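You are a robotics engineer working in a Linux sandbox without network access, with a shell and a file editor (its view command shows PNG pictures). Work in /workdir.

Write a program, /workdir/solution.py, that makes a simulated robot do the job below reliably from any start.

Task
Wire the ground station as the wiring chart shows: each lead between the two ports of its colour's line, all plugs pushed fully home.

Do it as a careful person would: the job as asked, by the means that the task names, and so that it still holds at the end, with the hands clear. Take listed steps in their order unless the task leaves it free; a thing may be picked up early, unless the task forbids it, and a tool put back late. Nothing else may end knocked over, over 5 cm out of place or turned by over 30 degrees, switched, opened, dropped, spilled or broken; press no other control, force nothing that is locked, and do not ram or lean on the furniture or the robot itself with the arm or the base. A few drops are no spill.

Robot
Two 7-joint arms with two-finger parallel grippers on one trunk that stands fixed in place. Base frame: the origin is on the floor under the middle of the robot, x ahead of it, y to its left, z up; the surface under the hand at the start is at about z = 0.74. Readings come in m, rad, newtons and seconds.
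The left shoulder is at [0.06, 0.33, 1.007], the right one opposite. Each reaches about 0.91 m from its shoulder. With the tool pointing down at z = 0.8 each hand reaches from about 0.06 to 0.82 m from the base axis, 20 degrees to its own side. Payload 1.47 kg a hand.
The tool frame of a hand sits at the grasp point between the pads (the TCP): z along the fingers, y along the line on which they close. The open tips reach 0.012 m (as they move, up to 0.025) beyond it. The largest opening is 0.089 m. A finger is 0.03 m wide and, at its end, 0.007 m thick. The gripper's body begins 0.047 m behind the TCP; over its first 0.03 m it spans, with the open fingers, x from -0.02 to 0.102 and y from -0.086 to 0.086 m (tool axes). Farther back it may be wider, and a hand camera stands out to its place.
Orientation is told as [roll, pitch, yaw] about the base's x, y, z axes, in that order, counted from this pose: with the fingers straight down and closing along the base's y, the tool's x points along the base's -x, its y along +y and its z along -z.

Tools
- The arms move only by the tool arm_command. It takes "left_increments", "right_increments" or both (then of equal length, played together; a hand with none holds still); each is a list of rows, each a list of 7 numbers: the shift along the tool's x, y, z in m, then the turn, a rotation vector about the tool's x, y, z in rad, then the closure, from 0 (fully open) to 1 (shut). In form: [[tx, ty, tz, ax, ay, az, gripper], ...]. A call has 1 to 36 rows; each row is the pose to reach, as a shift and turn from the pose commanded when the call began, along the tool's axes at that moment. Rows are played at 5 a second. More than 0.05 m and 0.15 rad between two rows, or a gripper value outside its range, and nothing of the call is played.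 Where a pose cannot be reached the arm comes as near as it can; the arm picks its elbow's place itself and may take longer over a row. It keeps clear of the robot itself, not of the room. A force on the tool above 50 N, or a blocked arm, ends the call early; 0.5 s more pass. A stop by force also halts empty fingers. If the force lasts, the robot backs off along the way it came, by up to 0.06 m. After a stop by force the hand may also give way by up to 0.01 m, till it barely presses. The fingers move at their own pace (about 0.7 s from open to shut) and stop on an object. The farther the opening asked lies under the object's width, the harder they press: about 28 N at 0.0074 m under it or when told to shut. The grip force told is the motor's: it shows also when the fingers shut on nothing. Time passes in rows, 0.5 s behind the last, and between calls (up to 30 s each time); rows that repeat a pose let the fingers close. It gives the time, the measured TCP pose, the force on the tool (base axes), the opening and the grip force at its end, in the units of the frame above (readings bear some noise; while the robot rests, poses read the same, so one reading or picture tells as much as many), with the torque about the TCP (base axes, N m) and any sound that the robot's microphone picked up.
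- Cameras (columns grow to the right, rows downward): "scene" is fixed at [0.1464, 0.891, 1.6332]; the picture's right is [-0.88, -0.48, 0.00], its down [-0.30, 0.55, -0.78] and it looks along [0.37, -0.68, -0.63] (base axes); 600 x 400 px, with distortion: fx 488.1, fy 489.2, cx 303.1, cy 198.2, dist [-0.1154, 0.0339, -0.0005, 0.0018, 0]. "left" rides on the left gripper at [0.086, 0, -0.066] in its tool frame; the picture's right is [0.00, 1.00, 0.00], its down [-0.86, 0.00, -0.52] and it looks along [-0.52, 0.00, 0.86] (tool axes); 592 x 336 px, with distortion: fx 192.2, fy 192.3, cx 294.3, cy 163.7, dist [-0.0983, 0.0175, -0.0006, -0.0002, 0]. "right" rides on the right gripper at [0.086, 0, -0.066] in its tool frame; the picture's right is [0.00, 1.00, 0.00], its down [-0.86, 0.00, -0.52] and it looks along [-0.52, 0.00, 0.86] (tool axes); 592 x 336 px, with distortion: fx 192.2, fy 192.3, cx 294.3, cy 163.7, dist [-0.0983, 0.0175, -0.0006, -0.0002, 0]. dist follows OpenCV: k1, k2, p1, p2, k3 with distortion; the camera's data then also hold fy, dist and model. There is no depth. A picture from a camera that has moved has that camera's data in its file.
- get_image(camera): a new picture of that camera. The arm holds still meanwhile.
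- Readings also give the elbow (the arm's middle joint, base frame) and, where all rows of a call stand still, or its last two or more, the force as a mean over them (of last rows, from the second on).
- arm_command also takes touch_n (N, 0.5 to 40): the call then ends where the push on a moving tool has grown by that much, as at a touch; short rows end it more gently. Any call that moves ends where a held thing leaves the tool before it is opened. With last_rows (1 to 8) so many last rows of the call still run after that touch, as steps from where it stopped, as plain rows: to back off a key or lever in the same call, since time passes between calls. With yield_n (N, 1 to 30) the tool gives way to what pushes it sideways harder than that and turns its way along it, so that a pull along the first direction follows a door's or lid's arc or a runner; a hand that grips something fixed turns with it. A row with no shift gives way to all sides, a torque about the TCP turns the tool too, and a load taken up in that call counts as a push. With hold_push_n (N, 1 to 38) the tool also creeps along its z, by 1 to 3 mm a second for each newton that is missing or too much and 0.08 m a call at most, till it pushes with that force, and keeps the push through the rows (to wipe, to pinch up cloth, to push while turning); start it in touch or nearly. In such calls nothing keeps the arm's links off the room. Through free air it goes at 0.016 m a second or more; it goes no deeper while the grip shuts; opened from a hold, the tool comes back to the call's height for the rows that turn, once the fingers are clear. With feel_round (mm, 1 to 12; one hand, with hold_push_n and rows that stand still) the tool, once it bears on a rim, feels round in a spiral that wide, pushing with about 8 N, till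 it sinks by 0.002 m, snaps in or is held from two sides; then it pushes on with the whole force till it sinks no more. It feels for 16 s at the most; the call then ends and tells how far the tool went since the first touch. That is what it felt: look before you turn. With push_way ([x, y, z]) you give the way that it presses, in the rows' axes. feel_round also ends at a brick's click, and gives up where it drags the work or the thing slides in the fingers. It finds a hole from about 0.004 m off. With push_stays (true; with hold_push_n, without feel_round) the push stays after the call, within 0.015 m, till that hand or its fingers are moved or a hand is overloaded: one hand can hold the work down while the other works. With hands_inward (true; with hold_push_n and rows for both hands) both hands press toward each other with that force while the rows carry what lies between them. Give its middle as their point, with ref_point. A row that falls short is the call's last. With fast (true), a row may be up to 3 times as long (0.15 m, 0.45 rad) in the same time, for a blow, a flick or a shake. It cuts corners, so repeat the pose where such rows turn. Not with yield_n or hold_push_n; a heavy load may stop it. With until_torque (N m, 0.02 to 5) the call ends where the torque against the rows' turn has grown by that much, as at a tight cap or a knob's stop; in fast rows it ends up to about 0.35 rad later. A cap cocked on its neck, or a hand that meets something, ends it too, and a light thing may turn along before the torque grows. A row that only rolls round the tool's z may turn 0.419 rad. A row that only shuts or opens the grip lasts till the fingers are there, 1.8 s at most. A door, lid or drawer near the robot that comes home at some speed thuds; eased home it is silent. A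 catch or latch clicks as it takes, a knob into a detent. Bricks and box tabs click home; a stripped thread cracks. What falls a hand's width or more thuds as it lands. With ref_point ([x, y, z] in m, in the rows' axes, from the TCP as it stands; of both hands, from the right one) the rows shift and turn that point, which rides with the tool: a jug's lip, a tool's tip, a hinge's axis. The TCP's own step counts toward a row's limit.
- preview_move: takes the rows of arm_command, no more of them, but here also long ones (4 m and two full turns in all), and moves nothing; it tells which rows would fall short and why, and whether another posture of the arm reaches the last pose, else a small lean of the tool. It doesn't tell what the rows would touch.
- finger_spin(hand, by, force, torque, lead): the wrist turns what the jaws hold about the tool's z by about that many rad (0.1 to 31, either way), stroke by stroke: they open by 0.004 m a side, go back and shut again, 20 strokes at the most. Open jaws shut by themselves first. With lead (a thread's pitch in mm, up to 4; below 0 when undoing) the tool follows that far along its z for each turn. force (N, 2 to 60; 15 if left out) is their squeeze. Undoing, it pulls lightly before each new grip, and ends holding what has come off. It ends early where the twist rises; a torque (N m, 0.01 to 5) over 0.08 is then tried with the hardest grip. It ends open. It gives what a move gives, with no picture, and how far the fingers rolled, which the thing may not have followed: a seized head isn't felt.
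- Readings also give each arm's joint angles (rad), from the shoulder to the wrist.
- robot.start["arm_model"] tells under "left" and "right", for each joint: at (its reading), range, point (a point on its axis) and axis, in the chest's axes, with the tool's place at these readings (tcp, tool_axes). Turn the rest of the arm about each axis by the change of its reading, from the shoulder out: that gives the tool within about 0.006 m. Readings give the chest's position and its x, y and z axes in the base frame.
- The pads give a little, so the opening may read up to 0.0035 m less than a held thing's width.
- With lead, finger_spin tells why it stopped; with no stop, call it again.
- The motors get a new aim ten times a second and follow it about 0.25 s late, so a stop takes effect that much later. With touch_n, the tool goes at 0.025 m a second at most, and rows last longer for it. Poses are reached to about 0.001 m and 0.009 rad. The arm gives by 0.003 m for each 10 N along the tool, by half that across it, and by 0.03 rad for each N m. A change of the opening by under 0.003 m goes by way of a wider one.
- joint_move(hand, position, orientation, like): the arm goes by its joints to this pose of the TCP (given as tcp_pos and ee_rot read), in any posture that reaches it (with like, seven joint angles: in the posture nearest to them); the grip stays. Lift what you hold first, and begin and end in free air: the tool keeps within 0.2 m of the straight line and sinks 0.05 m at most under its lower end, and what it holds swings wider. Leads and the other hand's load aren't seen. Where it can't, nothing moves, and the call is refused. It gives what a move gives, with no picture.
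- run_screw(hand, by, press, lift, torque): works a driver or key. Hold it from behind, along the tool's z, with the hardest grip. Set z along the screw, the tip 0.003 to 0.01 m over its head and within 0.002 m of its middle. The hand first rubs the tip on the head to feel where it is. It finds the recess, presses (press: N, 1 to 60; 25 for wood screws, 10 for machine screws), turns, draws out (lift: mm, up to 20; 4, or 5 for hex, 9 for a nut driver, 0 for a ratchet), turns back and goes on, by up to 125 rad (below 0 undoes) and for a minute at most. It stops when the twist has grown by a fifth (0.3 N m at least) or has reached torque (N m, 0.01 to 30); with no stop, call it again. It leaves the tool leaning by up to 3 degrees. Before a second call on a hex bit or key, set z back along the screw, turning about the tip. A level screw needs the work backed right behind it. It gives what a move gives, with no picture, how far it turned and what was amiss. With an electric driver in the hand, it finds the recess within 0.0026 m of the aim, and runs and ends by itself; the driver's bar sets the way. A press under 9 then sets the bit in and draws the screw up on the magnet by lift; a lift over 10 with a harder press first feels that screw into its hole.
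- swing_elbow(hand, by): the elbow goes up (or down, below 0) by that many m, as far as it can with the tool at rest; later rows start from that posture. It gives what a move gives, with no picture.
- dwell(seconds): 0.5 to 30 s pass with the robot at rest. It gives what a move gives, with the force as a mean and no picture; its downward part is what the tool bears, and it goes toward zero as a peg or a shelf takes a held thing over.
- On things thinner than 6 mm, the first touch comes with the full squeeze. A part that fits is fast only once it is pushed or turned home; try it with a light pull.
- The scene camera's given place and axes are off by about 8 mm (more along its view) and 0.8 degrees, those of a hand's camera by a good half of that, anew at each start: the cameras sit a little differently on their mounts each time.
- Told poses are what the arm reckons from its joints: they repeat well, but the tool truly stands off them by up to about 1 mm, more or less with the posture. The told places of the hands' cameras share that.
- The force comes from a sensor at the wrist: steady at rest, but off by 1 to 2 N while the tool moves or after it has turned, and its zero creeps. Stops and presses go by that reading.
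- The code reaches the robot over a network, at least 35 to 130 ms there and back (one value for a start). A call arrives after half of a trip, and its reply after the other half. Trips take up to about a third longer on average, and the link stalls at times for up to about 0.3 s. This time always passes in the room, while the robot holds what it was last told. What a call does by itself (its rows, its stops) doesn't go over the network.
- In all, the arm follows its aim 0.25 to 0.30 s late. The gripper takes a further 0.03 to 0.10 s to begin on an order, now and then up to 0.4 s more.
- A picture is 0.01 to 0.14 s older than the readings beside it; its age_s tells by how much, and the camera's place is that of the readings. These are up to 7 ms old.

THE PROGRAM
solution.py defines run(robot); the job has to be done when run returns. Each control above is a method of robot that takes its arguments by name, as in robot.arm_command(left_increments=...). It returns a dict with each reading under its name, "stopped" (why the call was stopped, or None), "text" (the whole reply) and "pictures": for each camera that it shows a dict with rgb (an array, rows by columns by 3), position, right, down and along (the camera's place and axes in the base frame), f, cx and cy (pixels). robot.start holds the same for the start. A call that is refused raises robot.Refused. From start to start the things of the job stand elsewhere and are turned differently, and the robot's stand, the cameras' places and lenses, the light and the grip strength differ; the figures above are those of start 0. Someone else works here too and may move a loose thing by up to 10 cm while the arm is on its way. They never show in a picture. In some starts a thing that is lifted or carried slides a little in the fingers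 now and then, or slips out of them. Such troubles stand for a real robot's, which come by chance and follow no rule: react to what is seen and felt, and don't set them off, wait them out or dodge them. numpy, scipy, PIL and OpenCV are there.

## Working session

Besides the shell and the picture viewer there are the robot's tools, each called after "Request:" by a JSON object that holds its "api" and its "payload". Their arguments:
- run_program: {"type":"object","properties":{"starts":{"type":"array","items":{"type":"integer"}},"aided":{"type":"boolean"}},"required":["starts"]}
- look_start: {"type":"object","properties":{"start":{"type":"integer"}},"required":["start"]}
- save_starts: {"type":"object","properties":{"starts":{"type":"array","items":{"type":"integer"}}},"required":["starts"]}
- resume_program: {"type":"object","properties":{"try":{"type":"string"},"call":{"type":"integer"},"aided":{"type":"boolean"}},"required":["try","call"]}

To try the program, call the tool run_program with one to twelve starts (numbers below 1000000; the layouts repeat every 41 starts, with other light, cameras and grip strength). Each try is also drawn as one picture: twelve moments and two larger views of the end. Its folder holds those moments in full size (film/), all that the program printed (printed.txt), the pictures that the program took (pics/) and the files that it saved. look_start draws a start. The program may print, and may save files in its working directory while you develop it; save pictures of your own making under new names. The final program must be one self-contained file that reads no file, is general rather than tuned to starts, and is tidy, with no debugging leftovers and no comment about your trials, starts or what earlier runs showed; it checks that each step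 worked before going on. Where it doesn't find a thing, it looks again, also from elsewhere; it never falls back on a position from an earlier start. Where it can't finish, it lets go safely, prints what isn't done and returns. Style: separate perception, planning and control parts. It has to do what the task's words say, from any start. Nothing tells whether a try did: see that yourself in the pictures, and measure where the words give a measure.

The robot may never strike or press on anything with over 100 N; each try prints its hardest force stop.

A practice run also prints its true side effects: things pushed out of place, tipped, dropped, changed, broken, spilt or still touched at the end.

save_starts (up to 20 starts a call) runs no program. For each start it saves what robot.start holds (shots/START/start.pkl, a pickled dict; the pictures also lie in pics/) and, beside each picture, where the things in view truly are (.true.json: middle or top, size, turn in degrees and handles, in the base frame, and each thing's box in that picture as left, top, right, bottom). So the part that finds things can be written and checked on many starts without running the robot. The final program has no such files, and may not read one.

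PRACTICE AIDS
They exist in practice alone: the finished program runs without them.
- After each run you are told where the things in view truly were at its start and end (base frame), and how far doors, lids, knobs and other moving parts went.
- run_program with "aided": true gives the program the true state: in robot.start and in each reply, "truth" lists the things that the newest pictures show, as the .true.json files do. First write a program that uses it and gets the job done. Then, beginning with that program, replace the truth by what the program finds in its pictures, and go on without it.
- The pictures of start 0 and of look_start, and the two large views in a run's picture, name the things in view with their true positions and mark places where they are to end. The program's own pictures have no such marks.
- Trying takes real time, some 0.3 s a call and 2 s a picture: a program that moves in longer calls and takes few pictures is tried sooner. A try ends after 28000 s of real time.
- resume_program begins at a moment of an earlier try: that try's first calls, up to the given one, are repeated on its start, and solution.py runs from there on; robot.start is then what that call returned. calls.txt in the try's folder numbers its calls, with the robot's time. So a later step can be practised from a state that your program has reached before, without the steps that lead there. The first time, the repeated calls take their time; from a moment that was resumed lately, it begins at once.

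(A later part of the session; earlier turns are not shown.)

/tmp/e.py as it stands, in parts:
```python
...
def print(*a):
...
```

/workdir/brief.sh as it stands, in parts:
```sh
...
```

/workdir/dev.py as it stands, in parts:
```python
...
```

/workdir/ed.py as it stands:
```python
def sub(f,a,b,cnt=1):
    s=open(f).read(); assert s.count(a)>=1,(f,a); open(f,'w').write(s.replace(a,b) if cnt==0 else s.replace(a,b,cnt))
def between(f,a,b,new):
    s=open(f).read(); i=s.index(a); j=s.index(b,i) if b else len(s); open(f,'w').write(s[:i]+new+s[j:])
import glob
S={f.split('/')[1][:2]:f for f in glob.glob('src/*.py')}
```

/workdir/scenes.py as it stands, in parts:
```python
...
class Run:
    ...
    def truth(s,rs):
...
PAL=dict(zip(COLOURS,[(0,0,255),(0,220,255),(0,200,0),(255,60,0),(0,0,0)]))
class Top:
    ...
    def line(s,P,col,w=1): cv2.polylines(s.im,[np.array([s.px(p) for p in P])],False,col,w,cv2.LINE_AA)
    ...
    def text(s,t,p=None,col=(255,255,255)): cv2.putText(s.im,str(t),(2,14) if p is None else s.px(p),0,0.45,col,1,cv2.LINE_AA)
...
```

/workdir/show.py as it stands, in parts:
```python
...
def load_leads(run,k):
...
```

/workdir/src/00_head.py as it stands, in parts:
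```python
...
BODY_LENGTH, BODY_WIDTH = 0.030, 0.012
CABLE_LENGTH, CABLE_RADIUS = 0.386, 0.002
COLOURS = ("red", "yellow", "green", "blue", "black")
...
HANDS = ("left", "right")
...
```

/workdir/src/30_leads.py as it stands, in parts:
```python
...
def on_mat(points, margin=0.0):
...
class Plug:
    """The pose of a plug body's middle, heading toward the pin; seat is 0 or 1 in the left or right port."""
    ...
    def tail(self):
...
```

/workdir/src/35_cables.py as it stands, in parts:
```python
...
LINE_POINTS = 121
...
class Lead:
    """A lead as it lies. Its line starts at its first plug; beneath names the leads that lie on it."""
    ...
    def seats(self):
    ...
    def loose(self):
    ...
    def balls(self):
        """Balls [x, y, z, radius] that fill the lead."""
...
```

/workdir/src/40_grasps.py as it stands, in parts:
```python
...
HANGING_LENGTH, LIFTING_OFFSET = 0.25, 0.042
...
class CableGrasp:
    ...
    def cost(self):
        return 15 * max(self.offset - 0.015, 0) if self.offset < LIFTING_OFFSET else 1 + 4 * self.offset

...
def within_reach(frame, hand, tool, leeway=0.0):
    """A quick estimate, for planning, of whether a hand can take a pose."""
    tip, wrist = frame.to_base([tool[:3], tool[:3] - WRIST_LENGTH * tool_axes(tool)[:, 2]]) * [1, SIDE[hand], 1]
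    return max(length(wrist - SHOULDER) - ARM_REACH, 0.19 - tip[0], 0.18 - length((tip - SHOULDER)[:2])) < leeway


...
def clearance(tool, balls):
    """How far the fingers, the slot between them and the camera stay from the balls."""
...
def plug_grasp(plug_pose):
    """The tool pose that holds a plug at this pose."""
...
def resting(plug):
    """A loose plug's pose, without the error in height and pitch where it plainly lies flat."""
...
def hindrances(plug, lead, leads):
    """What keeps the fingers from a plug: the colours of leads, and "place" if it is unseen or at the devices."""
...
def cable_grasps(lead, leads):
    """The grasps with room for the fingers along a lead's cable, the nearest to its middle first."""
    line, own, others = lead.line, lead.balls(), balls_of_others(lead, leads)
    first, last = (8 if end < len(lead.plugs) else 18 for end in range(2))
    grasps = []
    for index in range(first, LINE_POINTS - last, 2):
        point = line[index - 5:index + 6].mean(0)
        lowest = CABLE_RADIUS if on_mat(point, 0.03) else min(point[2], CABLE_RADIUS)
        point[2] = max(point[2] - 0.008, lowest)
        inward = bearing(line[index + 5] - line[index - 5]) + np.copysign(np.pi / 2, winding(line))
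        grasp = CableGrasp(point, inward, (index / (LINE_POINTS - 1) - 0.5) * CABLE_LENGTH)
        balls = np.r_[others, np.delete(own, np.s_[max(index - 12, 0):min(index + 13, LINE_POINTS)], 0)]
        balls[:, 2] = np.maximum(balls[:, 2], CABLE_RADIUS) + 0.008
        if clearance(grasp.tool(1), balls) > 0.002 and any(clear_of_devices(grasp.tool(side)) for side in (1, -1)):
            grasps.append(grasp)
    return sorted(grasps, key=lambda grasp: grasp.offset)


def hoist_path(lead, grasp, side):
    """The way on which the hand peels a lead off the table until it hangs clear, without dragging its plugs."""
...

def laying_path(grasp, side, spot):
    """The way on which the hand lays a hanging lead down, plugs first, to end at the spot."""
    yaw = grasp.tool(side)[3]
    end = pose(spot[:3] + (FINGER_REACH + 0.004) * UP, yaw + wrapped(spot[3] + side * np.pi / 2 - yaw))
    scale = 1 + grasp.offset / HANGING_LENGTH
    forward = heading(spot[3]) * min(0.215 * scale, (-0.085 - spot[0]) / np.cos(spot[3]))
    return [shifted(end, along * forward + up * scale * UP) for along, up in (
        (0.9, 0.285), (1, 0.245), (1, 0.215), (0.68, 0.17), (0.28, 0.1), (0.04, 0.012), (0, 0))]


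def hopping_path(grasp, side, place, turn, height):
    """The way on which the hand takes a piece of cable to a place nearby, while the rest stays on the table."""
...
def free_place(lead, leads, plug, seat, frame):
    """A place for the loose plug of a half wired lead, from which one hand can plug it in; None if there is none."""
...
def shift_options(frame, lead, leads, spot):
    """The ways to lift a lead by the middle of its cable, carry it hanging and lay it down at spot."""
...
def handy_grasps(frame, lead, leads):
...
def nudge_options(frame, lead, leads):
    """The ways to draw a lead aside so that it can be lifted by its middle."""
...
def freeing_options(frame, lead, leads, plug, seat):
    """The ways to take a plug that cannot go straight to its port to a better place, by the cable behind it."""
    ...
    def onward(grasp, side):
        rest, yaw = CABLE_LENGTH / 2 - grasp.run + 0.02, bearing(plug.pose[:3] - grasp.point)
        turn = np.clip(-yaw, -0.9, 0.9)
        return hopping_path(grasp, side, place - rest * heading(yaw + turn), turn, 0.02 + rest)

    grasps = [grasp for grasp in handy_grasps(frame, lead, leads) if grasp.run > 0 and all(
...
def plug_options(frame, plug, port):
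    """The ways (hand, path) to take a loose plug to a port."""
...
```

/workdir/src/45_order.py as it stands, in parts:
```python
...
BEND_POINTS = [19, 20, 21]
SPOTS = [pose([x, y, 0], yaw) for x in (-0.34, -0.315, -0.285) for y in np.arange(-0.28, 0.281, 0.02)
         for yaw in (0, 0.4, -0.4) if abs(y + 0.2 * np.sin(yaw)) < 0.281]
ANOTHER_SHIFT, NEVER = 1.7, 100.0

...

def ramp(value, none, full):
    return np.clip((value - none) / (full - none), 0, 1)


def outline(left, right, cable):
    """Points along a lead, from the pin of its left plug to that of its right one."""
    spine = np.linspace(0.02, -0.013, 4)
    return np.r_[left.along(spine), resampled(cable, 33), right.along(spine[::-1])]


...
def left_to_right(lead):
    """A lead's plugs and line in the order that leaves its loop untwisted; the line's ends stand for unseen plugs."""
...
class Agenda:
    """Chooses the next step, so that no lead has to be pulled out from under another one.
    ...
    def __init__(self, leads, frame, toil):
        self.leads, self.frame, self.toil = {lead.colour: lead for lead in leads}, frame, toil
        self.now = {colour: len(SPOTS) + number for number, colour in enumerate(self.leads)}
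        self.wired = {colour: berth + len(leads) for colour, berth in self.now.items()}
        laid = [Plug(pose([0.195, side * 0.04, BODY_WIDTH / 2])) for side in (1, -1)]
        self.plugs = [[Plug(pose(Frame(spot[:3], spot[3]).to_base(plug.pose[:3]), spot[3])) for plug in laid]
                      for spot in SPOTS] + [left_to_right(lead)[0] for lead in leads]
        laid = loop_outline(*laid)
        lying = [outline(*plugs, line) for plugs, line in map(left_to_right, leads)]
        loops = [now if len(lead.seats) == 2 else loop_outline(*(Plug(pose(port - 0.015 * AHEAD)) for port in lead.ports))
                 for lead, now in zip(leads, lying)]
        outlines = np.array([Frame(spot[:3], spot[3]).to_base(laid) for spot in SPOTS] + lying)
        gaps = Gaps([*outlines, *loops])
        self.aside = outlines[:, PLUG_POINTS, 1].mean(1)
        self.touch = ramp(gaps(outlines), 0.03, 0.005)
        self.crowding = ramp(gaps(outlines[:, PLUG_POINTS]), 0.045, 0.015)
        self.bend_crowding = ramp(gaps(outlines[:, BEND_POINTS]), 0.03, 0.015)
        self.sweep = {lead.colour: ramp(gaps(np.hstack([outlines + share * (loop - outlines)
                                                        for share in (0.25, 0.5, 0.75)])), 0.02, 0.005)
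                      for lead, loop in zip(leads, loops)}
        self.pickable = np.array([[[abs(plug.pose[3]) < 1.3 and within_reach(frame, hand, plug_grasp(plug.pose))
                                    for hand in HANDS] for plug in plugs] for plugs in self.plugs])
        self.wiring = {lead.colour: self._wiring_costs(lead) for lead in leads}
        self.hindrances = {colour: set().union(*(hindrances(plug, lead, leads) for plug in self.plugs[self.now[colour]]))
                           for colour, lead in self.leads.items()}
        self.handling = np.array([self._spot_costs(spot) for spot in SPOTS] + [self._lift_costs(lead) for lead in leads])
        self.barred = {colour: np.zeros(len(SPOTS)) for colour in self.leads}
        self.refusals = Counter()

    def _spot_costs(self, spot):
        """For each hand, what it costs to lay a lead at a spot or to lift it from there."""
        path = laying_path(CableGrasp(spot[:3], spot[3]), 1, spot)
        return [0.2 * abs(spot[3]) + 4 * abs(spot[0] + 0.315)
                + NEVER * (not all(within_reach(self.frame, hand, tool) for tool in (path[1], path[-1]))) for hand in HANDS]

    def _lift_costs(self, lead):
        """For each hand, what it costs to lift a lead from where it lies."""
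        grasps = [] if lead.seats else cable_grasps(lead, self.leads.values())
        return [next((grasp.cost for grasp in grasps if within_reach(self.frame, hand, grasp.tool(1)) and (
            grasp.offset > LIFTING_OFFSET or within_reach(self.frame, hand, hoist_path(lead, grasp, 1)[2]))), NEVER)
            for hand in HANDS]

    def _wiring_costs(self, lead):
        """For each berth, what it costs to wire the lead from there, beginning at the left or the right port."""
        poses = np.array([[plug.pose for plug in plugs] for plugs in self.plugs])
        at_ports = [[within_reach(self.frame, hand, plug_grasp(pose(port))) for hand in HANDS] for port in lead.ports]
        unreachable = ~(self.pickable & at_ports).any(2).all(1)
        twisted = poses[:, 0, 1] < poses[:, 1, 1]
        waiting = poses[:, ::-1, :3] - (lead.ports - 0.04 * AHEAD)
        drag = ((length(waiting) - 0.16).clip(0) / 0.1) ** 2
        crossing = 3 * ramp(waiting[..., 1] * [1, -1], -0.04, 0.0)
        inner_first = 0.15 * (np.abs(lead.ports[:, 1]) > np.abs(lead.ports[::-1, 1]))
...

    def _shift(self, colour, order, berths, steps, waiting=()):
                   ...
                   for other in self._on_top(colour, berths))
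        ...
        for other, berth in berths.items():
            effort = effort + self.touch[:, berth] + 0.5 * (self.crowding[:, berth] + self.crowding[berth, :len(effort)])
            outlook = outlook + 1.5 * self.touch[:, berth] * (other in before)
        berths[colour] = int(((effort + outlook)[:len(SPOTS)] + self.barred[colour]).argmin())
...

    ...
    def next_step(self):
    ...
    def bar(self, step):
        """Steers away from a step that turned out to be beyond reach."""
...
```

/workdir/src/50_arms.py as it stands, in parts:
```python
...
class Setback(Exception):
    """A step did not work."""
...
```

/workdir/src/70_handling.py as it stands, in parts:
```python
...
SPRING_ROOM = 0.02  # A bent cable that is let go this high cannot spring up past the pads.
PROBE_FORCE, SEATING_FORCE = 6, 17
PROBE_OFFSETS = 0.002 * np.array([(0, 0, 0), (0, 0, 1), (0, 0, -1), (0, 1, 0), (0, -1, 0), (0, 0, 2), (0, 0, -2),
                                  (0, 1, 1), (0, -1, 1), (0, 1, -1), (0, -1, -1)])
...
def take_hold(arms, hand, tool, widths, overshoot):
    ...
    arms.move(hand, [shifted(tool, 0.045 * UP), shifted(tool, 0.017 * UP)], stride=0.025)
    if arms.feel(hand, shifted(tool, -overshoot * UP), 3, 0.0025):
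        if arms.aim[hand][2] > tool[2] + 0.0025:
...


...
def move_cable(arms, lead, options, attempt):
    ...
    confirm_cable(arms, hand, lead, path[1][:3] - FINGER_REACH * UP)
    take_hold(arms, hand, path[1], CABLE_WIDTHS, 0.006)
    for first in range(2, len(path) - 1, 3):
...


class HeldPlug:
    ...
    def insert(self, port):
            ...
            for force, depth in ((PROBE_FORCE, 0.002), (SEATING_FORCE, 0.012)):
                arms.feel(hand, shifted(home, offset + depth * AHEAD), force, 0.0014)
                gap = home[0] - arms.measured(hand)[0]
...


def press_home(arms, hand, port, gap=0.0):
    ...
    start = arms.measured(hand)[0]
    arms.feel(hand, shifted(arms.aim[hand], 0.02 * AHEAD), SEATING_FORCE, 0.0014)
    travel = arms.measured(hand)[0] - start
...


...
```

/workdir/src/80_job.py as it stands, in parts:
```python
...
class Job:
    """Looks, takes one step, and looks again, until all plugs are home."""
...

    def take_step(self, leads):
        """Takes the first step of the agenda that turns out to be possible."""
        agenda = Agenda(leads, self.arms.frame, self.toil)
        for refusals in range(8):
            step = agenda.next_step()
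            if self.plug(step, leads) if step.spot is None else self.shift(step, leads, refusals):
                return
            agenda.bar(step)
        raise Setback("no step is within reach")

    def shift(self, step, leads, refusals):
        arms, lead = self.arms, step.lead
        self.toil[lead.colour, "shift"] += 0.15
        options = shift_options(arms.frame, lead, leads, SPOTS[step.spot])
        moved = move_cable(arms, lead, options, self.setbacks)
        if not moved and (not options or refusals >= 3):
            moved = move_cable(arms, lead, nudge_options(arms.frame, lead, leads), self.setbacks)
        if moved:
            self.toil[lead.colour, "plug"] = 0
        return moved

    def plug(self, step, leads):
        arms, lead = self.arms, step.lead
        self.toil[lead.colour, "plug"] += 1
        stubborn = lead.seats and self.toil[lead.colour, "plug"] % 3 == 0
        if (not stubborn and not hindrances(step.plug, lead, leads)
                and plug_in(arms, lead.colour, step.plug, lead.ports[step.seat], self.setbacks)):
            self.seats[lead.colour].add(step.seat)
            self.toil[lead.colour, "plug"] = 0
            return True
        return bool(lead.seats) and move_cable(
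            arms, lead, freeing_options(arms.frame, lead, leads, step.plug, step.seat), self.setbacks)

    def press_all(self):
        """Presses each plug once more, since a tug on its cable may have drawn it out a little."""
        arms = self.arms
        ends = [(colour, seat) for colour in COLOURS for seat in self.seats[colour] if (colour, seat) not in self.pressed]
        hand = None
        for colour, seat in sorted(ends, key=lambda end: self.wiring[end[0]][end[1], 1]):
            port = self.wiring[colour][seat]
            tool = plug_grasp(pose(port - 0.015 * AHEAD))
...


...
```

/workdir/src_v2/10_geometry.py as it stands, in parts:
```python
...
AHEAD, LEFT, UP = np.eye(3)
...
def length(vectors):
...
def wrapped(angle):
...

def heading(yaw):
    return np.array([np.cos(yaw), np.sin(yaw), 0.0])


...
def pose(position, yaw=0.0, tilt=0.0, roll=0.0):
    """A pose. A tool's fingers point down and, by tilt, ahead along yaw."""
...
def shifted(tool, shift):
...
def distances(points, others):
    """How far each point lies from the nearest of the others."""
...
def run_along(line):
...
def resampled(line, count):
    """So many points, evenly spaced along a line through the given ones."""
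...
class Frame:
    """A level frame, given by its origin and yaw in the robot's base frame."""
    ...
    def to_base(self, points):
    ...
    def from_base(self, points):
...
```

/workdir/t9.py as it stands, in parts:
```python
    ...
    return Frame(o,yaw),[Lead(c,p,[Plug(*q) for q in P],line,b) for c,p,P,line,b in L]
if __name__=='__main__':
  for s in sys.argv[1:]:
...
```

```bash
cd /workdir && cat > jl.py <<'E'
import json,sys
d,h,a,b=sys.argv[1:5]
for l in open(f'runs/{d}/truth.jsonl'):
    q=json.loads(l)
    if int(a)<=q['n']<=int(b) and h+'_tcp_pos' in q and q['call']!='get_image': print(q['n'],q['call'][:5],q['time'],q[h+'_tcp_pos'],q[h+'_ee_rot'][1:],[round(x,2) for x in q[h+'_joint angles']],(q['stopped'] or '')[:300])
E
python3 jl.py 017_start15 right 909 915; python3 jl.py 017_start84 right 598 603; awk '/^ROUND 16 /,/^FREE/' runs/017_start55/log.txt | grep -E "AGENDA|preview" | cut -c1-200 | uniq -c -f2 | head -14;  ./brief.sh 017_start84 full 130 0 31 | grep -v ROUND | cut -c1-100; python3 v1.py 017_start55 r10 r16 017_start84 r9 r14
```

```text
909 arm_c 1201.9 [0.2577, -0.1894, 0.836] [-0.003, -2.358] [0.73, -0.62, -0.14, 2.99, -0.12, 0.77, -0.08] 
911 arm_c 1203.3 [0.257, -0.1896, 0.783] [-0.005, -2.358] [0.73, -0.38, -0.15, 3.04, -0.12, 0.49, -0.08] 
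912 arm_c 1205.9 [0.2574, -0.1889, 0.7654] [-0.005, -2.358] [0.74, -0.28, -0.16, 3.04, -0.12, 0.38, -0.09] stopped in row 10 (right hand): the force on the tool passed its limit at 50 N (the readings are from after the stop); the commanded pose is now the measured one
913 arm_c 1206.7 [0.2578, -0.1892, 0.7661] [-0.003, -2.358] [0.74, -0.28, -0.16, 3.04, -0.12, 0.38, -0.09] 
914 arm_c 1207.8 [0.2578, -0.1892, 0.7661] [-0.003, -2.358] [0.74, -0.28, -0.16, 3.04, -0.12, 0.38, -0.09] 
915 arm_c 1213.0 [0.4068, -0.2365, 1.0425] [0.0, -2.358] [0.66, -0.43, -0.32, 2.22, -0.14, 1.34, -0.39] 
598 arm_c 799.1 [0.2157, -0.1733, 0.8365] [0.003, -1.883] [0.88, -0.75, -0.12, 3.06, -0.11, 0.83, -0.39] 
600 arm_c 800.4 [0.2162, -0.1726, 0.7832] [0.002, -1.883] [0.88, -0.48, -0.13, 3.11, -0.13, 0.51, -0.39] 
601 arm_c 802.8 [0.216, -0.1733, 0.7654] [0.003, -1.883] [0.87, -0.37, -0.14, 3.12, -0.13, 0.39, -0.39] stopped in row 10 (right hand): the force on the tool passed its limit at 50 N (the readings are from after the stop); the commanded pose is now the measured one
602 arm_c 803.6 [0.2162, -0.1733, 0.7655] [0.003, -1.883] [0.87, -0.38, -0.14, 3.12, -0.13, 0.39, -0.39] 
603 arm_c 805.0 [0.2163, -0.1734, 0.7659] [0.003, -1.883] [0.87, -0.38, -0.14, 3.12, -0.13, 0.39, -0.39] 
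      1 AGENDA 3.4 blue:(-0.340,0.26,0.0) blue:seat0 black:seat0
      1   #685 preview right every row is in reach
FREE yellow right [-0.2291 -0.1812 0.0255 0.1687] [-0.2645 -0.2166 0.0295 0.1687]
SHIFT black left [-0.28 0.1627 0.0255 1.3568] [-0.34 0.04 0.0295 1.1708]
SHIFT blue left [-0.2842 -0.1318 0.0255 0.3891] [-0.315 0.12 0.0295 1.5708]
SHIFT green left [-0.2837 0.2509 0.0255 1.5653] [-0.285 -0.2 0.0295 1.5708]
SHIFT green right [-0.2907 -0.1888 0.0255 -1.9214] [-0.285 -0.28 0.0295 -1.5708]
SHIFT green right [-0.2786 -0.3152 0.0255 -0.6972] [-0.285 -0.28 0.0295 -1.5708]
FREE green right [-0.2533 -0.3075 0.0255 -0.4659] [-0.2883 -0.2469 0.0295 -0.4659]
SHIFT green right [-0.3047 -0.1855 0.0255 -2.3609] [-0.285 -0.28 0.0295 -1.5708]
SHIFT green right [-0.2809 -0.2525 0.0255 -2.3224] [-0.285 -0.28 0.0295 -1.5708]
SHIFT green right [-0.2842 -0.3122 0.0255 -1.126] [-0.285 -0.28 0.0295 -1.5708]
FREE green right [-0.2728 -0.313 0.0255 -0.4463] [-0.2987 -0.2164 0.0295 -0.4463]
SHIFT green right [-0.3178 -0.1845 0.0255 -1.8833] [-0.285 -0.28 0.0295 -1.5708]
SHIFT black left [-0.344 0.0425 0.0255 1.2895] [-0.315 0.22 0.0295 1.5708]
FREE green right [-0.2716 -0.3131 0.0255 -0.4627] [-0.2975 -0.2165 0.0295 -0.4627]
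SHIFT green right [-0.3156 -0.184 0.0255 -1.8665] [-0.315 -0.04 0.0295 -1.5708]
SHIFT yellow right [-0.31 -0.2595 0.0255 -1.5127] [-0.315 0.08 0.0295 -1.5708]
SHIFT yellow left [-0.3117 0.0538 0.0255 2.0814] [-0.315 -0.04 0.0295 1.5708]
SHIFT black right [-0.3191 0.2209 0.0255 -1.5881] [-0.285 -0.22 0.0295 -1.5708]
All leads are wired as the chart shows.
```

View /workdir/v/a.png

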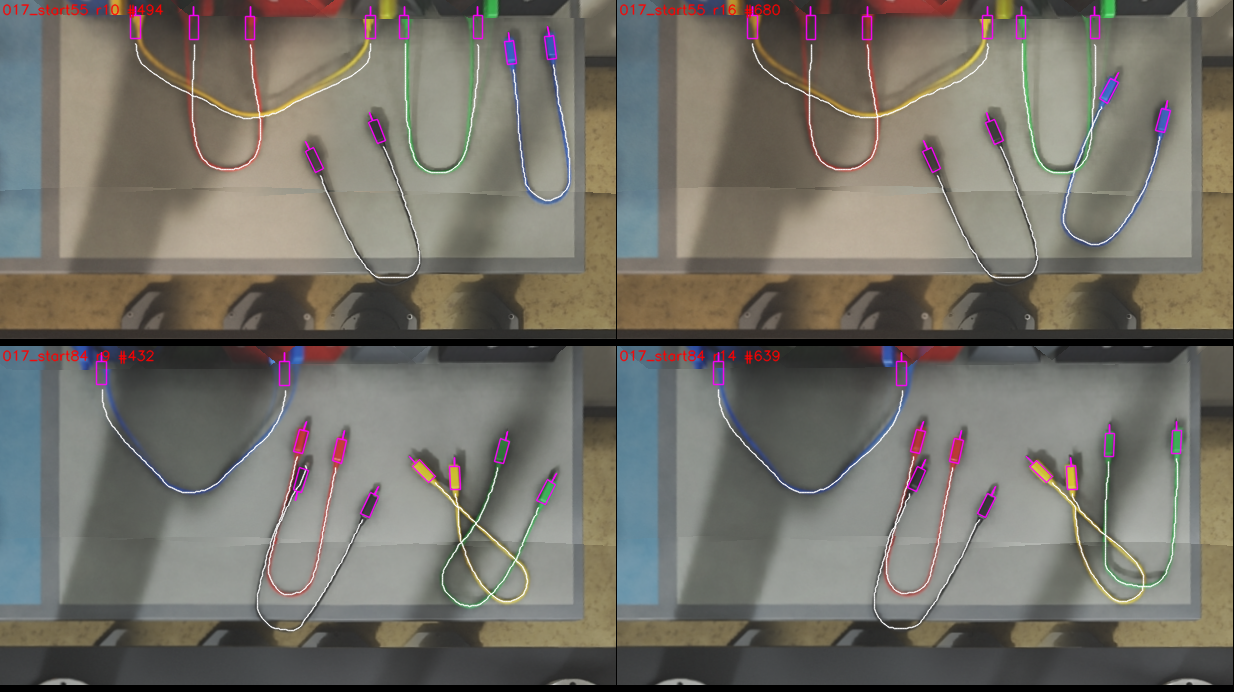

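```bash
cd /workdir && cat > /tmp/a.py <<'E'
from show import *
run=Run('017_start12'); n,toil,seats,leads=load_leads(run,22); lead=[l for l in leads if l.colour=='blue'][0]; plug=lead.loose[0]
print(plug, hindrances(plug,lead,leads), free_place(lead,leads,plug,0,run.frame), [round(g.run,3) for g in handy_grasps(run.frame,lead,leads) if g.run>0], lead.plugs[0].tail)
tool=plug_grasp(resting(plug)); print([ (l.colour,round(clearance(tool,l.balls()),4)) for l in leads])
# where does the waiting plug go when the first one is plugged?
for d in sorted(glob.glob('runs/017_start*')):
    run=Run(d); prev=None
    for k in range(36):
        if not os.path.exists(f'{d}/leads{k}.pkl'): break
        L={l.colour:l for l in load_leads(run,k)[3]}
        for c,l in L.items():
            if prev and len(l.seats)==1 and not prev[c].seats and l.loose:
                s=l.seats[0]; P=left_to_right(prev[c])[0]; a=P[1-s].pose; b=l.loose[0].pose; port=l.ports[s]
                h=hindrances(l.loose[0],l,list(L.values()))
                if h or length((b-a)[:2])>0.02: print(d[9:],k,c,s,'first',(port-P[s].pose[:3])[:2].round(2),'waiting',(a[:3]-port)[:2].round(2),'moved',(b-a)[[0,1,3]].round(2),h or '')
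        prev=L
E
PYTHONPATH=. python3 /tmp/a.py
```

```text
Traceback (most recent call last):
  File "/tmp/a.py", line 1, in <module>
    from show import *
  File "/workdir/show.py", line 2, in <module>
    from scenes import *
  File "/workdir/scenes.py", line 1, in <module>
    from dev import *
  File "/workdir/dev.py", line 1, in <module>
    import numpy as np, cv2, pickle, glob, json, os, itertools, time
ModuleNotFoundError: No module named 'cv2'
```

```bash
cd /workdir && cp /tmp/a.py t16.py && python3 t16.py
```

```text
Plug(pose=array([-0.1269,  0.1676,  0.0061,  0.5512, -0.0338, -0.0007]), likeness=np.float64(0.8112726741366916), seat=None) {'red'} [-0.13    0.2284  0.006 ] [0.006, 0.013, 0.019, 0.026, 0.032, 0.039, 0.045, 0.051, 0.058, 0.064, 0.071, 0.077] [-0.035   0.0305  0.034 ]
[('red', np.float64(-0.0027)), ('yellow', np.float64(0.0033)), ('green', np.float64(0.1884)), ('blue', np.float64(-0.0112)), ('black', np.float64(0.1535))]
start12 6 red 1 first [ 0.11 -0.04] waiting [-0.1   0.09] moved [0.02 0.01 0.5 ] 
start12 8 yellow 1 first [0.13 0.04] waiting [-0.13  0.05] moved [0.02 0.02 0.3 ] 
start12 21 blue 1 first [ 0.13 -0.05] waiting [-0.12  0.12] moved [-0.01  0.01  0.52] {'red'}
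start13 8 green 0 first [ 0.13 -0.02] waiting [-0.13 -0.06] moved [ 0.02 -0.02 -0.37] 
start13 10 black 0 first [ 0.11 -0.04] waiting [-0.14 -0.04] moved [ 0.03 -0.03 -0.45] 
start13 14 blue 0 first [ 0.13 -0.02] waiting [-0.1  -0.06] moved [ 0.02 -0.01 -0.37] 
start15 6 yellow 1 first [0.13 0.02] waiting [-0.13  0.07] moved [0.01 0.02 0.42] 
start15 33 blue 1 first [0.16 0.27] waiting [-0.16 -0.2 ] moved [ 0.04  0.02 -1.14] {'green'}
start16 13 blue 0 first [ 0.16 -0.04] waiting [-0.15 -0.05] moved [ 0.02 -0.03 -0.58] 
start16 15 black 0 first [0.17 0.  ] waiting [-0.16 -0.09] moved [ 0.02 -0.01 -0.98] {'green'}
start17 7 yellow 1 first [0.19 0.01] waiting [-0.15  0.07] moved [0.03 0.02 1.04] 
start17 14 blue 0 first [ 0.15 -0.03] waiting [-0.15 -0.05] moved [ 0.02 -0.03 -0.62] 
start18 16 blue 0 first [ 0.19 -0.03] waiting [-0.15 -0.06] moved [ 0.03 -0.03 -0.89] 
start19 6 yellow 1 first [0.13 0.05] waiting [-0.13  0.04] moved [0.02 0.03 0.34] 
start19 14 blue 0 first [ 0.18 -0.02] waiting [-0.15 -0.05] moved [ 0.03 -0.03 -0.86] 
start19 16 black 0 first [0.18 0.01] waiting [-0.15 -0.08] moved [ 0.02 -0.02 -0.96] {'green'}
start44 5 yellow 1 first [0.13 0.05] waiting [-0.13  0.05] moved [0.02 0.02 0.32] 
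start44 13 blue 0 first [ 0.16 -0.04] waiting [-0.15 -0.06] moved [ 0.02 -0.03 -0.56] 
start44 15 black 0 first [0.18 0.  ] waiting [-0.15 -0.09] moved [ 0.02 -0.02 -0.86] {'green'}
start48 3 red 1 first [0.13 0.04] waiting [-0.13  0.05] moved [0.02 0.02 0.34] 
start48 15 blue 0 first [ 0.18 -0.02] waiting [-0.16 -0.05] moved [ 0.03 -0.03 -0.98] 
start48 17 black 0 first [ 0.18 -0.02] waiting [-0.15 -0.04] moved [ 0.04 -0.03 -0.95] 
start49 14 blue 0 first [ 0.19 -0.02] waiting [-0.15 -0.06] moved [ 0.03 -0.02 -0.82] 
start55 27 blue 0 first [ 0.16 -0.04] waiting [-0.16 -0.05] moved [ 0.02 -0.03 -0.61] 
start55 29 black 0 first [ 0.19 -0.  ] waiting [-0.15 -0.08] moved [ 0.02 -0.02 -0.9 ] 
```

```bash
cd /workdir && head -c 1500 t8.py; echo ......; head -c 600 t9.py; ls shots; python3 - <<'E'
from ed import *
sub(S['40'],"0.19 - tip[0]","0.2 - tip[0]")
sub(S['40'],'''        turn = np.clip(-yaw, -0.9, 0.9)
        return hopping_path(grasp, side, place - rest * heading(yaw + turn), turn, 0.02 + rest)
''','''        turn = np.clip(-yaw, -0.9, 0.9) * ramp(rest, 0.12, 0.07)
        return hopping_path(grasp, side, place - rest * heading(yaw + turn), turn, min(0.02 + rest, 0.09))
''')
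between(S['45'],"def ramp(","def outline(","")
sub(S['10'],"def heading(yaw):",'''def ramp(value, none, full):
    return np.clip((value - none) / (full - none), 0, 1)


def heading(yaw):''')
sub(S['45'],"(-0.34, -0.315, -0.285)","(-0.328, -0.305, -0.28)")
sub(S['45'],"4 * abs(spot[0] + 0.315)","4 * abs(spot[0] + 0.305)")
sub(S['45'],"[0.195, side * 0.04, BODY_WIDTH / 2]","[0.183, side * 0.044, BODY_WIDTH / 2]")
between(S['45'],"    def _lift_costs(self, lead):","    def _wiring_costs",'''    def _lift_costs(self, lead):
        """For each hand, what it costs to lift a lead from where it lies, if need be after a nudge."""
        grasps = [] if lead.seats else cable_grasps(lead, self.leads.values())
        costs = [next((grasp.cost for grasp in grasps if can_lift(self.frame, hand, lead, grasp)), NEVER)
                 for hand in HANDS]
        if min(costs) < NEVER:
            return costs
        return [next((NUDGE + 4 * grasp.offset for grasp in grasps if within_reach(self.frame, hand, grasp.tool(1))),
                     NEVER) for hand in HANDS]

''')
sub(S['45'],"ANOTHER_SHIFT, NEVER = 1.7, 100.0","NUDGE, ANOTHER_SHIFT, NEVER = 1.0, 1.7, 100.0")
sub(S['40'],"return 15 * max(self.offset - 0.015, 0) if self.offset < LIFTING_OFFSET else 1 + 4 * self.offset","return 15 * max(self.offset - 0.015, 0)")
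sub(S['40'],"def laying_path(",'''def can_lift(frame, hand, lead, grasp):
    return grasp.offset < LIFTING_OFFSET and all(
        within_reach(frame, hand, tool) for tool in [grasp.tool(1), *hoist_path(lead, grasp, 1)[2:]])


def laying_path(''')
sub(S['45'],"for tool in (path[1], path[-1])))","for tool in path[:2] + path[-1:]))")
sub(S['45'],'''            effort = effort + self.touch[:, berth] + 0.5 * (self.crowding[:, berth] + self.crowding[berth, :len(effort)])
''','''            effort = (effort + self.touch[:, berth] * (10 if other in waiting else 1)
                      + 0.5 * (self.crowding[:, berth] + self.crowding[berth, :len(effort)]))
''')
between(S['80'],"    def take_step(self, leads):","    def press_all",'''    def take_step(self, leads):
        """Takes the first step of the agenda that turns out to be possible."""
        agenda = Agenda(leads, self.arms.frame, self.toil)
        for refusals in range(8):
            step = agenda.next_step()
            ways = self.ways_to_plug(step, leads) if step.spot is None else self.ways_to_shift(step, leads, refusals)
            if any(way(step, leads) for way in ways):
                return
            agenda.bar(step)
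        raise Setback("no step is within reach")

    def ways_to_shift(self, step, leads, refusals):
        """A lead is nudged where it cannot be lifted, and now and then where lifting it keeps failing."""
        lead = step.lead
        self.toil[lead.colour, "shift"] += 0.1
        if self.setbacks % 3 == 2:
            return self.nudge, self.shift
        liftable = any(can_lift(self.arms.frame, hand, lead, grasp)
                       for grasp in cable_grasps(lead, leads) for hand in HANDS)
        return (self.shift,) if liftable and refusals < 3 else (self.shift, self.nudge)

    def ways_to_plug(self, step, leads):
        """A second plug that is hemmed in is freed first; every third attempt goes about it the other way round."""
        lead = step.lead
        self.toil[lead.colour, "plug"] += 1
        hemmed_in = bool(hindrances(step.plug, lead, leads)) != (self.toil[lead.colour, "plug"] % 3 == 0)
        if lead.seats:
            return (self.free, self.plug) if hemmed_in else (self.plug, self.free)
        return () if hemmed_in else (self.plug,)

    def shift(self, step, leads):
        options = shift_options(self.arms.frame, step.lead, leads, SPOTS[step.spot])
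        moved = move_cable(self.arms, step.lead, options, self.setbacks)
        if moved:
            self.toil[step.lead.colour, "plug"] = 0
        return moved

    def nudge(self, step, leads):
        return move_cable(self.arms, step.lead, nudge_options(self.arms.frame, step.lead, leads), self.setbacks)

    def free(self, step, leads):
        options = freeing_options(self.arms.frame, step.lead, leads, step.plug, step.seat)
        return move_cable(self.arms, step.lead, options, self.setbacks)

    def plug(self, step, leads):
        lead = step.lead
        plugged = ("place" not in hindrances(step.plug, lead, leads)
                   and plug_in(self.arms, lead.colour, step.plug, lead.ports[step.seat], self.setbacks))
        if plugged:
            self.seats[lead.colour].add(step.seat)
            self.toil[lead.colour, "plug"] = 0
        return plugged

''')
sub(S['70'],"-overshoot * UP), 3, 0.0025)","-overshoot * UP), 3, CREEP)")
sub(S['70'],"force, 0.0014)","force, CREEP)")
sub(S['70'],"SEATING_FORCE, 0.0014)","SEATING_FORCE, CREEP)")
sub(S['70'],"PROBE_FORCE, SEATING_FORCE = 6, 17\n","CREEP = 0.0014\nPROBE_FORCE, SEATING_FORCE = 6, 17\n")
sub(S['70'],"CABLE_WIDTHS, 0.006)","CABLE_WIDTHS, 0.004)")
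sub(S['40'],"point[2] - 0.008","point[2] - 0.009")
sub(S['40'],"CABLE_RADIUS) + 0.008","CABLE_RADIUS) + 0.007")
E
cat > sim.py <<'E'
"""idealised world for the planner: sim.py n [seed0]"""
from scenes import *
import dev, io, contextlib, pickle
from multiprocessing import Pool
PY=np.array([0.27,0.226,0.15,0.076,0.032,-0.012,-0.08,-0.124,-0.22,-0.268]); W=np.array(['blue','yellow','red','red','blue','black','yellow','green','green','black'])
PORTS=np.c_[0*PY,PY,0*PY+0.034]; WIRING={c:PORTS[W==c] for c in COLOURS}
def bez(a,b):
    t=np.linspace(0,1,80)[:,None]; best=None
    for k in np.arange(0.02,0.3,0.002):
        p1,p2=a.tail-k*heading(a.pose[3]),b.tail-k*heading(b.pose[3]); P=[a.tail,(a.tail+p1)/2,p1,p2,(b.tail+p2)/2,b.tail]
        c=sum(m*t**i*(1-t)**(5-i)*p for i,(m,p) in enumerate(zip((1,5,10,10,5,1),P)))
        if run_along(c)[-1]>CABLE_LENGTH: break
    c=resampled(c,LINE_POINTS); s=np.linspace(0,CABLE_LENGTH,LINE_POINTS)
    c[:,2]=0.002+np.maximum((a.tail[2]-0.002)*ramp(s,0.21,0.06),(b.tail[2]-0.002)*ramp(s[::-1],0.21,0.06)); return c
class World:
    def __init__(s,seed):
        r=s.r=np.random.default_rng(seed); s.frame=Frame([r.choice([.535,.585,.635]),r.choice([-.09,-.04,.01,.06,.11]),0.74]); s.P={}; s.L={}; s.ev=[]; s.closure={h:0 for h in HANDS}
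        home=dict(red=-0.02,blue=-0.245,black=0.1,yellow=-0.13,green=0.22)
        for c in r.permutation(COLOURS):
            for _ in range(100):
                yaw=r.uniform(-.58,.58); F=Frame([r.uniform(-.165,-.035),home[c]+r.uniform(-.06,.06),0],yaw); P=[Plug(pose(F.to_base([0,y,0.006]),yaw),0.7) for y in (.026,-.026)]; l=bez(*P)
                if on_mat(l,0.03).all() and all(distances(np.array([p.pose[:2] for p in P]),np.r_[s.L[o],[p.pose[:3] for p in s.P[o]]][:,:2]).min()>0.02 for o in s.L): break
            s.put(c,P)
    def put(s,c,P,line=None,top=True):
        if top: s.P.pop(c,0); s.L.pop(c,0)
        s.P[c]=P; s.L[c]=bez(*P) if line is None else line
    def leads(s):
        o=list(s.P); return [Lead(c,WIRING[c],s.P[c],s.L[c],{u for u in o[o.index(c)+1:] if distances(s.L[c][:,:2],s.L[u][:,:2]).min()<0.003}) for c in COLOURS]
def move_cable(w,lead,options,attempt):
    options=[o for o in options if all(within_reach(w.frame,o[0],t,0.005) for t in o[1])]
    if not options: return False
    hand,path=options[attempt%len(options)]; c=lead.colour; r=w.r
    if r.random()<0.05: w.ev.append('!'); raise Setback('x')
    if len(path)>7:
        yaw=wrapped(2*(path[-1][3]-np.pi/2))/2; F=Frame(path[-1][:3]*[1,1,0],yaw+r.normal(0,.04))
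        w.ev.append(f'{c[:3]}>({path[-1][0]:.2f},{path[-1][1]:.2f},{yaw:.1f})'+'UNDER'*bool(lead.beneath)); w.put(c,[Plug(pose(F.to_base([0.183+r.normal(0,.007),y+r.normal(0,.007),0.006]),F.yaw+r.normal(0,.05)),0.7) for y in (.044,-.044)])
    elif not lead.seats:
        d=(path[-1]-path[1])[:3]*[1,1,0]; w.ev.append(f'{c[:3]}~'); w.put(c,[Plug(shifted(p.pose,d),0.7) for p in lead.plugs],lead.line+d,False)
    else:
        p=lead.loose[0]; t=path[-1][3]-path[1][3]; q=Frame(path[-1][:3],t).to_base(p.pose[:3]-path[1][:3]); w.ev.append(f'{c[:3]}FREE'); w.put(c,[lead.plugs[0],Plug(pose([*q[:2],0.006],p.pose[3]+t),0.7)],top=False)
    return True
def plug_in(w,c,plug,port,attempt):
    if not plug_options(w.frame,plug,port): return False
    if w.r.random()<0.04: w.ev.append('!'); raise Setback('x')
    L=w.leads(); lead=L[COLOURS.index(c)]; h=hindrances(plug,lead,L)
    if h: w.ev.append(f'{c[:3]}HIND'); raise Setback('x')
    seat=int(port[1]<WIRING[c][:,1].mean()); new=Plug(pose(port-0.015*AHEAD),1,seat); o=[p for p in w.P[c] if p is not plug][0]; tag=''
    if o.seat is None:
        v=o.pose[:3]-port; sg=1 if seat else -1; k=ramp(port[0]-plug.pose[0],0.09,0.19)
        tag='FAR'*bool(length(v)>0.29)+'CROSS'*bool(v[1]*sg<-0.01)+'UNDER'*any(len(L[COLOURS.index(u)].seats)<2 for u in lead.beneath)
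        o=Plug(pose(o.pose[:3]+[0.03*k,sg*0.025*k,0],o.pose[3]+sg*0.95*k),0.7)
    w.put(c,[new,o] if o.seat is None or seat==0 else [o,new])
    if o.seat is not None: tag='OVER'*any(c in l.beneath and not l.seats for l in w.leads())
    w.ev.append(f'{c[:3]}{seat}{tag}'); return True
dev.move_cable=move_cable; dev.plug_in=plug_in
def one(seed,draw=False):
    w=World(seed); job=Job(w); job.wiring=WIRING; ims=[]; out=io.StringIO()
    with contextlib.redirect_stdout(out):
        for k in range(40):
            L=w.leads()
            if draw:
                T=Top(res=0.0026)
                for l in L:
                    T.line(l.line,PAL[l.colour]); [T.plug(p.pose,PAL[l.colour]) for p in l.plugs]
                T.text(k,col=(0,0,255)); ims.append(T.im)
            if all(len(l.seats)==2 for l in L): break
            try: job.take_step(L); job.setbacks=0
            except Setback as e:
                job.setbacks+=1
                if str(e)!='x': w.ev.append('STUCK')
                if w.ev.count('STUCK')>3: k=40; break
    if draw:
        print(out.getvalue()[:int(sys.argv[3]) if len(sys.argv)>3 else 2500]); ims=(ims+[ims[0]*0]*20)[:16]; cv2.imwrite('v/a.png',np.vstack([np.hstack(ims[i:i+4]) for i in range(0,16,4)]))
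    return seed,k,' '.join(w.ev),w.frame.origin[:2]
if __name__=='__main__':
    if sys.argv[1]=='d': print(one(int(sys.argv[2]),True))
    else:
        s0=int(sys.argv[2]) if len(sys.argv)>2 else 0
        R=Pool(2).map(one,range(s0,s0+int(sys.argv[1])),1)
        for r in R:
            if r[1]>24: print(r[0],r[1],r[3],r[2][:420])
        print(np.mean([r[1] for r in R]),sorted(Counter(r[1] for r in R).items()),{t:[r[0] for r in R if t in r[2]] for t in ('FAR','CROSS','UNDER','OVER','HIND','STUCK','FREE')})
E
time python3 sim.py 40
```

```text
from scenes import *
import dev
np.set_printoptions(precision=2)
dev.print=lambda *a:None
for s in (0,1,2,3,4,5,6,7,8,9,11,12):
    r=Run(f'012_start{s}'); S=[Sight(r.view(x)) for x in r.R[-8:]]; T=r.truth(r.R[-8:]); o=str(s)
    for c in COLOURS:
        P=[Plug(p,1) for k,p in T if k==c]
        def prof(d):
            pts=np.array([p.along(x)+np.outer(np.linspace(-.006,.006,13),heading(p.pose[3]+np.pi/2)) for p in P for x in d])
            v=np.array([np.max(x.strength_at(c,pts),1) for x in S]); return np.nanpercentile(v,[10,50,90])
        o+=f' {c[:3]} {prof([-.005,0,.005])[1]:.2f} {prof([-.04,-.05,-.06,-.07])}'
    print(o)
......
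from scenes import *
import dev
def load(s):
    o,yaw,ports,L=pickle.load(open(f'v/leads{s}.pkl','rb'))
    return Frame(o,yaw),[Lead(c,p,[Plug(*q) for q in P],line,b) for c,p,P,line,b in L]
if __name__=='__main__':
  for s in sys.argv[1:]:
    f,L=load(s); t=time.time(); A=Agenda(L,f,Counter()); t1=time.time()
    print(s,f.origin[:2].round(2),*[f'{l.colour[:3]}{A.handling[A.now[l.colour]].round(1)}{l.beneath or ""}{A.hindrances[l.colour] or ""}' for l in L if A.handling[A.now[l.colour]].max()>0 or l.beneath or A.hindrances[l.colour]]); A.next_step()
  print(t1-t,time.time()-t1)
0
1
10
11
12
13
14
15
16
17
18
19
2
3
4
5
6
7
8
9
0 39 [0.635 0.06 ] gre>(-0.30,0.28,0.0) yelHIND yelHIND yelHIND yelHIND yelHIND yelHIND yelHIND yelHIND yelHIND yelHIND yelHIND yelHIND yelHIND yelHIND yelHIND yelHIND yelHIND yelHIND yelHIND yelHIND yelHIND yelHIND yelHIND yelHIND yelHIND yelHIND yelHIND blu>(-0.33,0.14,0.0) blu>(-0.33,-0.28,0.4) blu>(-0.33,0.14,0.0) gre>(-0.33,-0.28,0.4) blu>(-0.33,0.20,0.4) yelHIND blu0 blu1OVER gre0 gre1OVER STUCK STUCK
9 40 [0.585 0.11 ] bla>(-0.30,0.28,0.0) gre>(-0.30,-0.18,0.4) red0 red1 yelHIND yelHIND yelHIND yelHIND yelHIND yelHIND yelHIND yelHIND yelHIND yelHIND yelHIND yelHIND yelHIND yelHIND yelHIND yelHIND yelHIND yelHIND yelHIND yelHIND yelHIND yelHIND ! yelHIND yelHIND yelHIND yelHIND yelHIND yelHIND yelHIND STUCK STUCK STUCK yelHIND STUCK
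10 39 [0.635 0.11 ] red>(-0.33,-0.12,0.4) gre>(-0.30,0.28,0.0) bla>(-0.33,-0.12,0.4) yel~ yel>(-0.30,0.14,0.0) yel0 yel1 blu>(-0.30,-0.20,0.0) blu>(-0.30,0.10,0.0) gre>(-0.30,-0.20,0.0) gre0 gre1 blu>(-0.33,0.28,-0.4) blu0 blu1 redHIND redHIND redHIND redHIND ! ! redHIND redHIND redHIND redHIND redHIND redHIND redHIND redHIND redHIND redHIND redHIND redHIND redHIND redHIND redHIND redHIND redHIND redHIND redHIND
14 39 [0.535 0.11 ] gre>(-0.30,0.28,0.0) red>(-0.33,-0.12,0.4) bla>(-0.33,-0.12,0.4) yel>(-0.30,0.14,0.0) yel0 yel1 blu>(-0.30,0.12,0.0) ! gre>(-0.30,-0.20,0.0) gre0 gre1 blu>(-0.30,0.28,-0.4) blu0 blu1 redHIND redHIND redHIND redHIND redHIND redHIND redHIND redHIND redHIND redHIND redHIND redHIND redHIND redHIND redHIND redHIND redHIND redHIND redHIND redHIND redHIND redHIND redHIND redHIND redHIND !
18 39 [ 0.635 -0.04 ] gre>(-0.33,0.26,-0.4) yelHIND yelHIND yelHIND yelHIND ! yelHIND yelHIND yelHIND yelHIND yelHIND yelHIND yelHIND yelHIND yelHIND yelHIND yelHIND yelHIND yelHIND yelHIND yelHIND yelHIND yelHIND yelHIND yelHIND yelHIND yelHIND yelHIND gre>(-0.33,-0.28,0.0) yelHIND blu>(-0.30,0.14,0.0) ! blu>(-0.33,0.20,0.4) gre0 gre1 blu0 blu1OVER STUCK STUCK STUCK
21.1 [(15, 2), (16, 4), (17, 3), (18, 9), (19, 8), (20, 6), (22, 1), (23, 1), (24, 1), (39, 4), (40, 1)] {'FAR': [32], 'CROSS': [], 'UNDER': [], 'OVER': [0, 18], 'HIND': [0, 9, 10, 14, 18], 'STUCK': [0, 9, 18], 'FREE': [20, 21, 22, 27, 32, 34, 39]}
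real	4m38.856s
user	8m56.827s
sys	0m8.092s
```

```bash
cd /workdir && sed -i 's/for k in range(40):/for k in range(16 if draw else 40):/' sim.py && python3 sim.py d 18 700 | cut -c1-300; cp v/a.png v/b.png; python3 sim.py d 14 5000 | tail -5 | cut -c1-200; python3 -c "
import cv2,numpy as np
a=cv2.imread('v/a.png');b=cv2.imread('v/b.png');h,w=a.shape[0]//4,a.shape[1]//4
cv2.imwrite('v/a.png',cv2.resize(np.hstack([b[:h,w:2*w],a[3*h:,2*w:3*w]]),None,fx=2,fy=2))"
```

```text
AGENDA 34.78 green:(-0.328,0.26,-0.4) yellow:seat1 green:(-0.328,-0.28,0.0) blue:(-0.328,0.26,-0.4) green:seat0 black:(-0.280,-0.22,0.0) blue:seat0 red:(-0.328,-0.12,0.4) red:seat0 black:seat1
AGENDA 33.53 yellow:seat1 green:(-0.328,-0.28,0.0) blue:(-0.328,0.26,-0.4) green:seat0 black:(-0.280,-0.22,0.0) blue:seat0 red:(-0.328,-0.12,0.4) red:seat0 black:seat1
AGENDA 34.53 yellow:seat1 green:(-0.328,-0.28,0.0) blue:(-0.328,0.26,-0.4) green:seat0 black:(-0.280,-0.22,0.0) blue:seat0 red:(-0.328,-0.12,0.4) red:seat0 black:seat1
AGENDA 35.53 yellow:seat1 green:(-0.328,-0.28,0.0) blue:(-0.328,0.26,-0.4) green:seat0 black:(-0.280,-0.22,0.0) blue:seat0 red:(-0.328,-0.12,0.4) red:seat0 black:seat1
AGE
(18, 15, 'gre>(-0.33,0.26,-0.4) yelHIND yelHIND yelHIND yelHIND ! yelHIND yelHIND yelHIND yelHIND yelHIND yelHIND yelHIND yelHIND yelHIND yelHIND', array([ 0.635, -0.04 ]))
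AGENDA 24.45 red:seat0 black:seat0
AGENDA 25.45 red:seat0 black:seat0
AGENDA 26.45 red:seat0 black:seat0

(14, 15, 'gre>(-0.30,0.28,0.0) red>(-0.33,-0.12,0.4) bla>(-0.33,-0.12,0.4) yel>(-0.30,0.14,0.0) yel0 yel1 blu>(-0.30,0.12,0.0) ! gre>(-0.30,-0.20,0.0) gre0 gre1 blu>(-0.30,0.28,-0.4) blu0 blu1 redHIND
```

View /workdir/v/a.png

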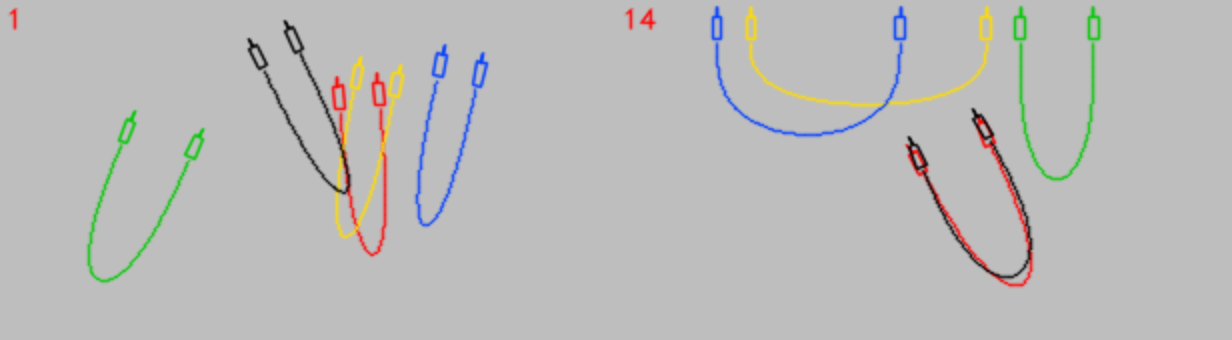

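```bash
cd /workdir && cat > t17.py <<'E'
from show import *
seen={}
for d in sorted(glob.glob('runs/01[347]_start*')):
    s=int(d.split('start')[1])%41
    if s in seen: continue
    run=Run(d); seen[s]=(run.frame.origin,load_leads(run,0)[3])
A={c:[] for c in COLOURS}; D=[]
for s,(o,L) in sorted(seen.items()):
    for l in L: A[l.colour].append(np.mean([p.pose[[0,1,3]] for p in l.plugs],0))
    D.append(min(length((p.pose-q.pose)[:2]) for a,b in combinations(L,2) for p in a.plugs for q in b.plugs))
print(np.sort(D).round(3)); print(Counter(tuple(o[:2].round(2).tolist()) for o,_ in seen.values()))
for c in A: print(c,np.min(A[c],0),np.max(A[c],0))
l=seen[3][1][2]; F=Frame(np.mean([p.pose[:3] for p in l.plugs],0)*[1,1,0],np.mean([p.pose[3] for p in l.plugs])); print(F.from_base(l.line)[::10,:2].T)
E
python3 t17.py
```

```text
[0.037 0.04  0.04  0.043 0.049 0.051 0.051 0.051 0.059 0.06  0.06  0.066 0.066 0.068 0.07  0.071 0.074 0.074 0.079 0.081]
Counter({(0.53, 0.01): 6, (0.63, 0.01): 2, (0.59, 0.06): 2, (0.58, 0.01): 2, (0.63, 0.11): 2, (0.63, -0.09): 1, (0.58, 0.06): 1, (0.53, 0.11): 1, (0.54, 0.01): 1, (0.59, 0.01): 1, (0.53, 0.06): 1})
red [-0.1355 -0.0328 -0.6101] [-0.0544  0.0134  0.3491]
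yellow [-0.1735 -0.1676 -0.4903] [-0.0511 -0.0316  0.5711]
green [-0.2047  0.1261 -0.5589] [-0.0523  0.2791  0.5506]
blue [-0.2017 -0.2883 -0.6501] [-0.0454 -0.1544  0.5881]
black [-0.1464  0.0277 -0.3969] [-0.056   0.1307  0.5964]
[[-0.0221 -0.0527 -0.0849 -0.1172 -0.1493 -0.1807 -0.1977 -0.179  -0.1464 -0.1147 -0.0827 -0.0509 -0.0205]
 [ 0.0254  0.0248  0.0247  0.0256  0.0249  0.0194 -0.0067 -0.0311 -0.0351 -0.0322 -0.0305 -0.028  -0.0255]]
```

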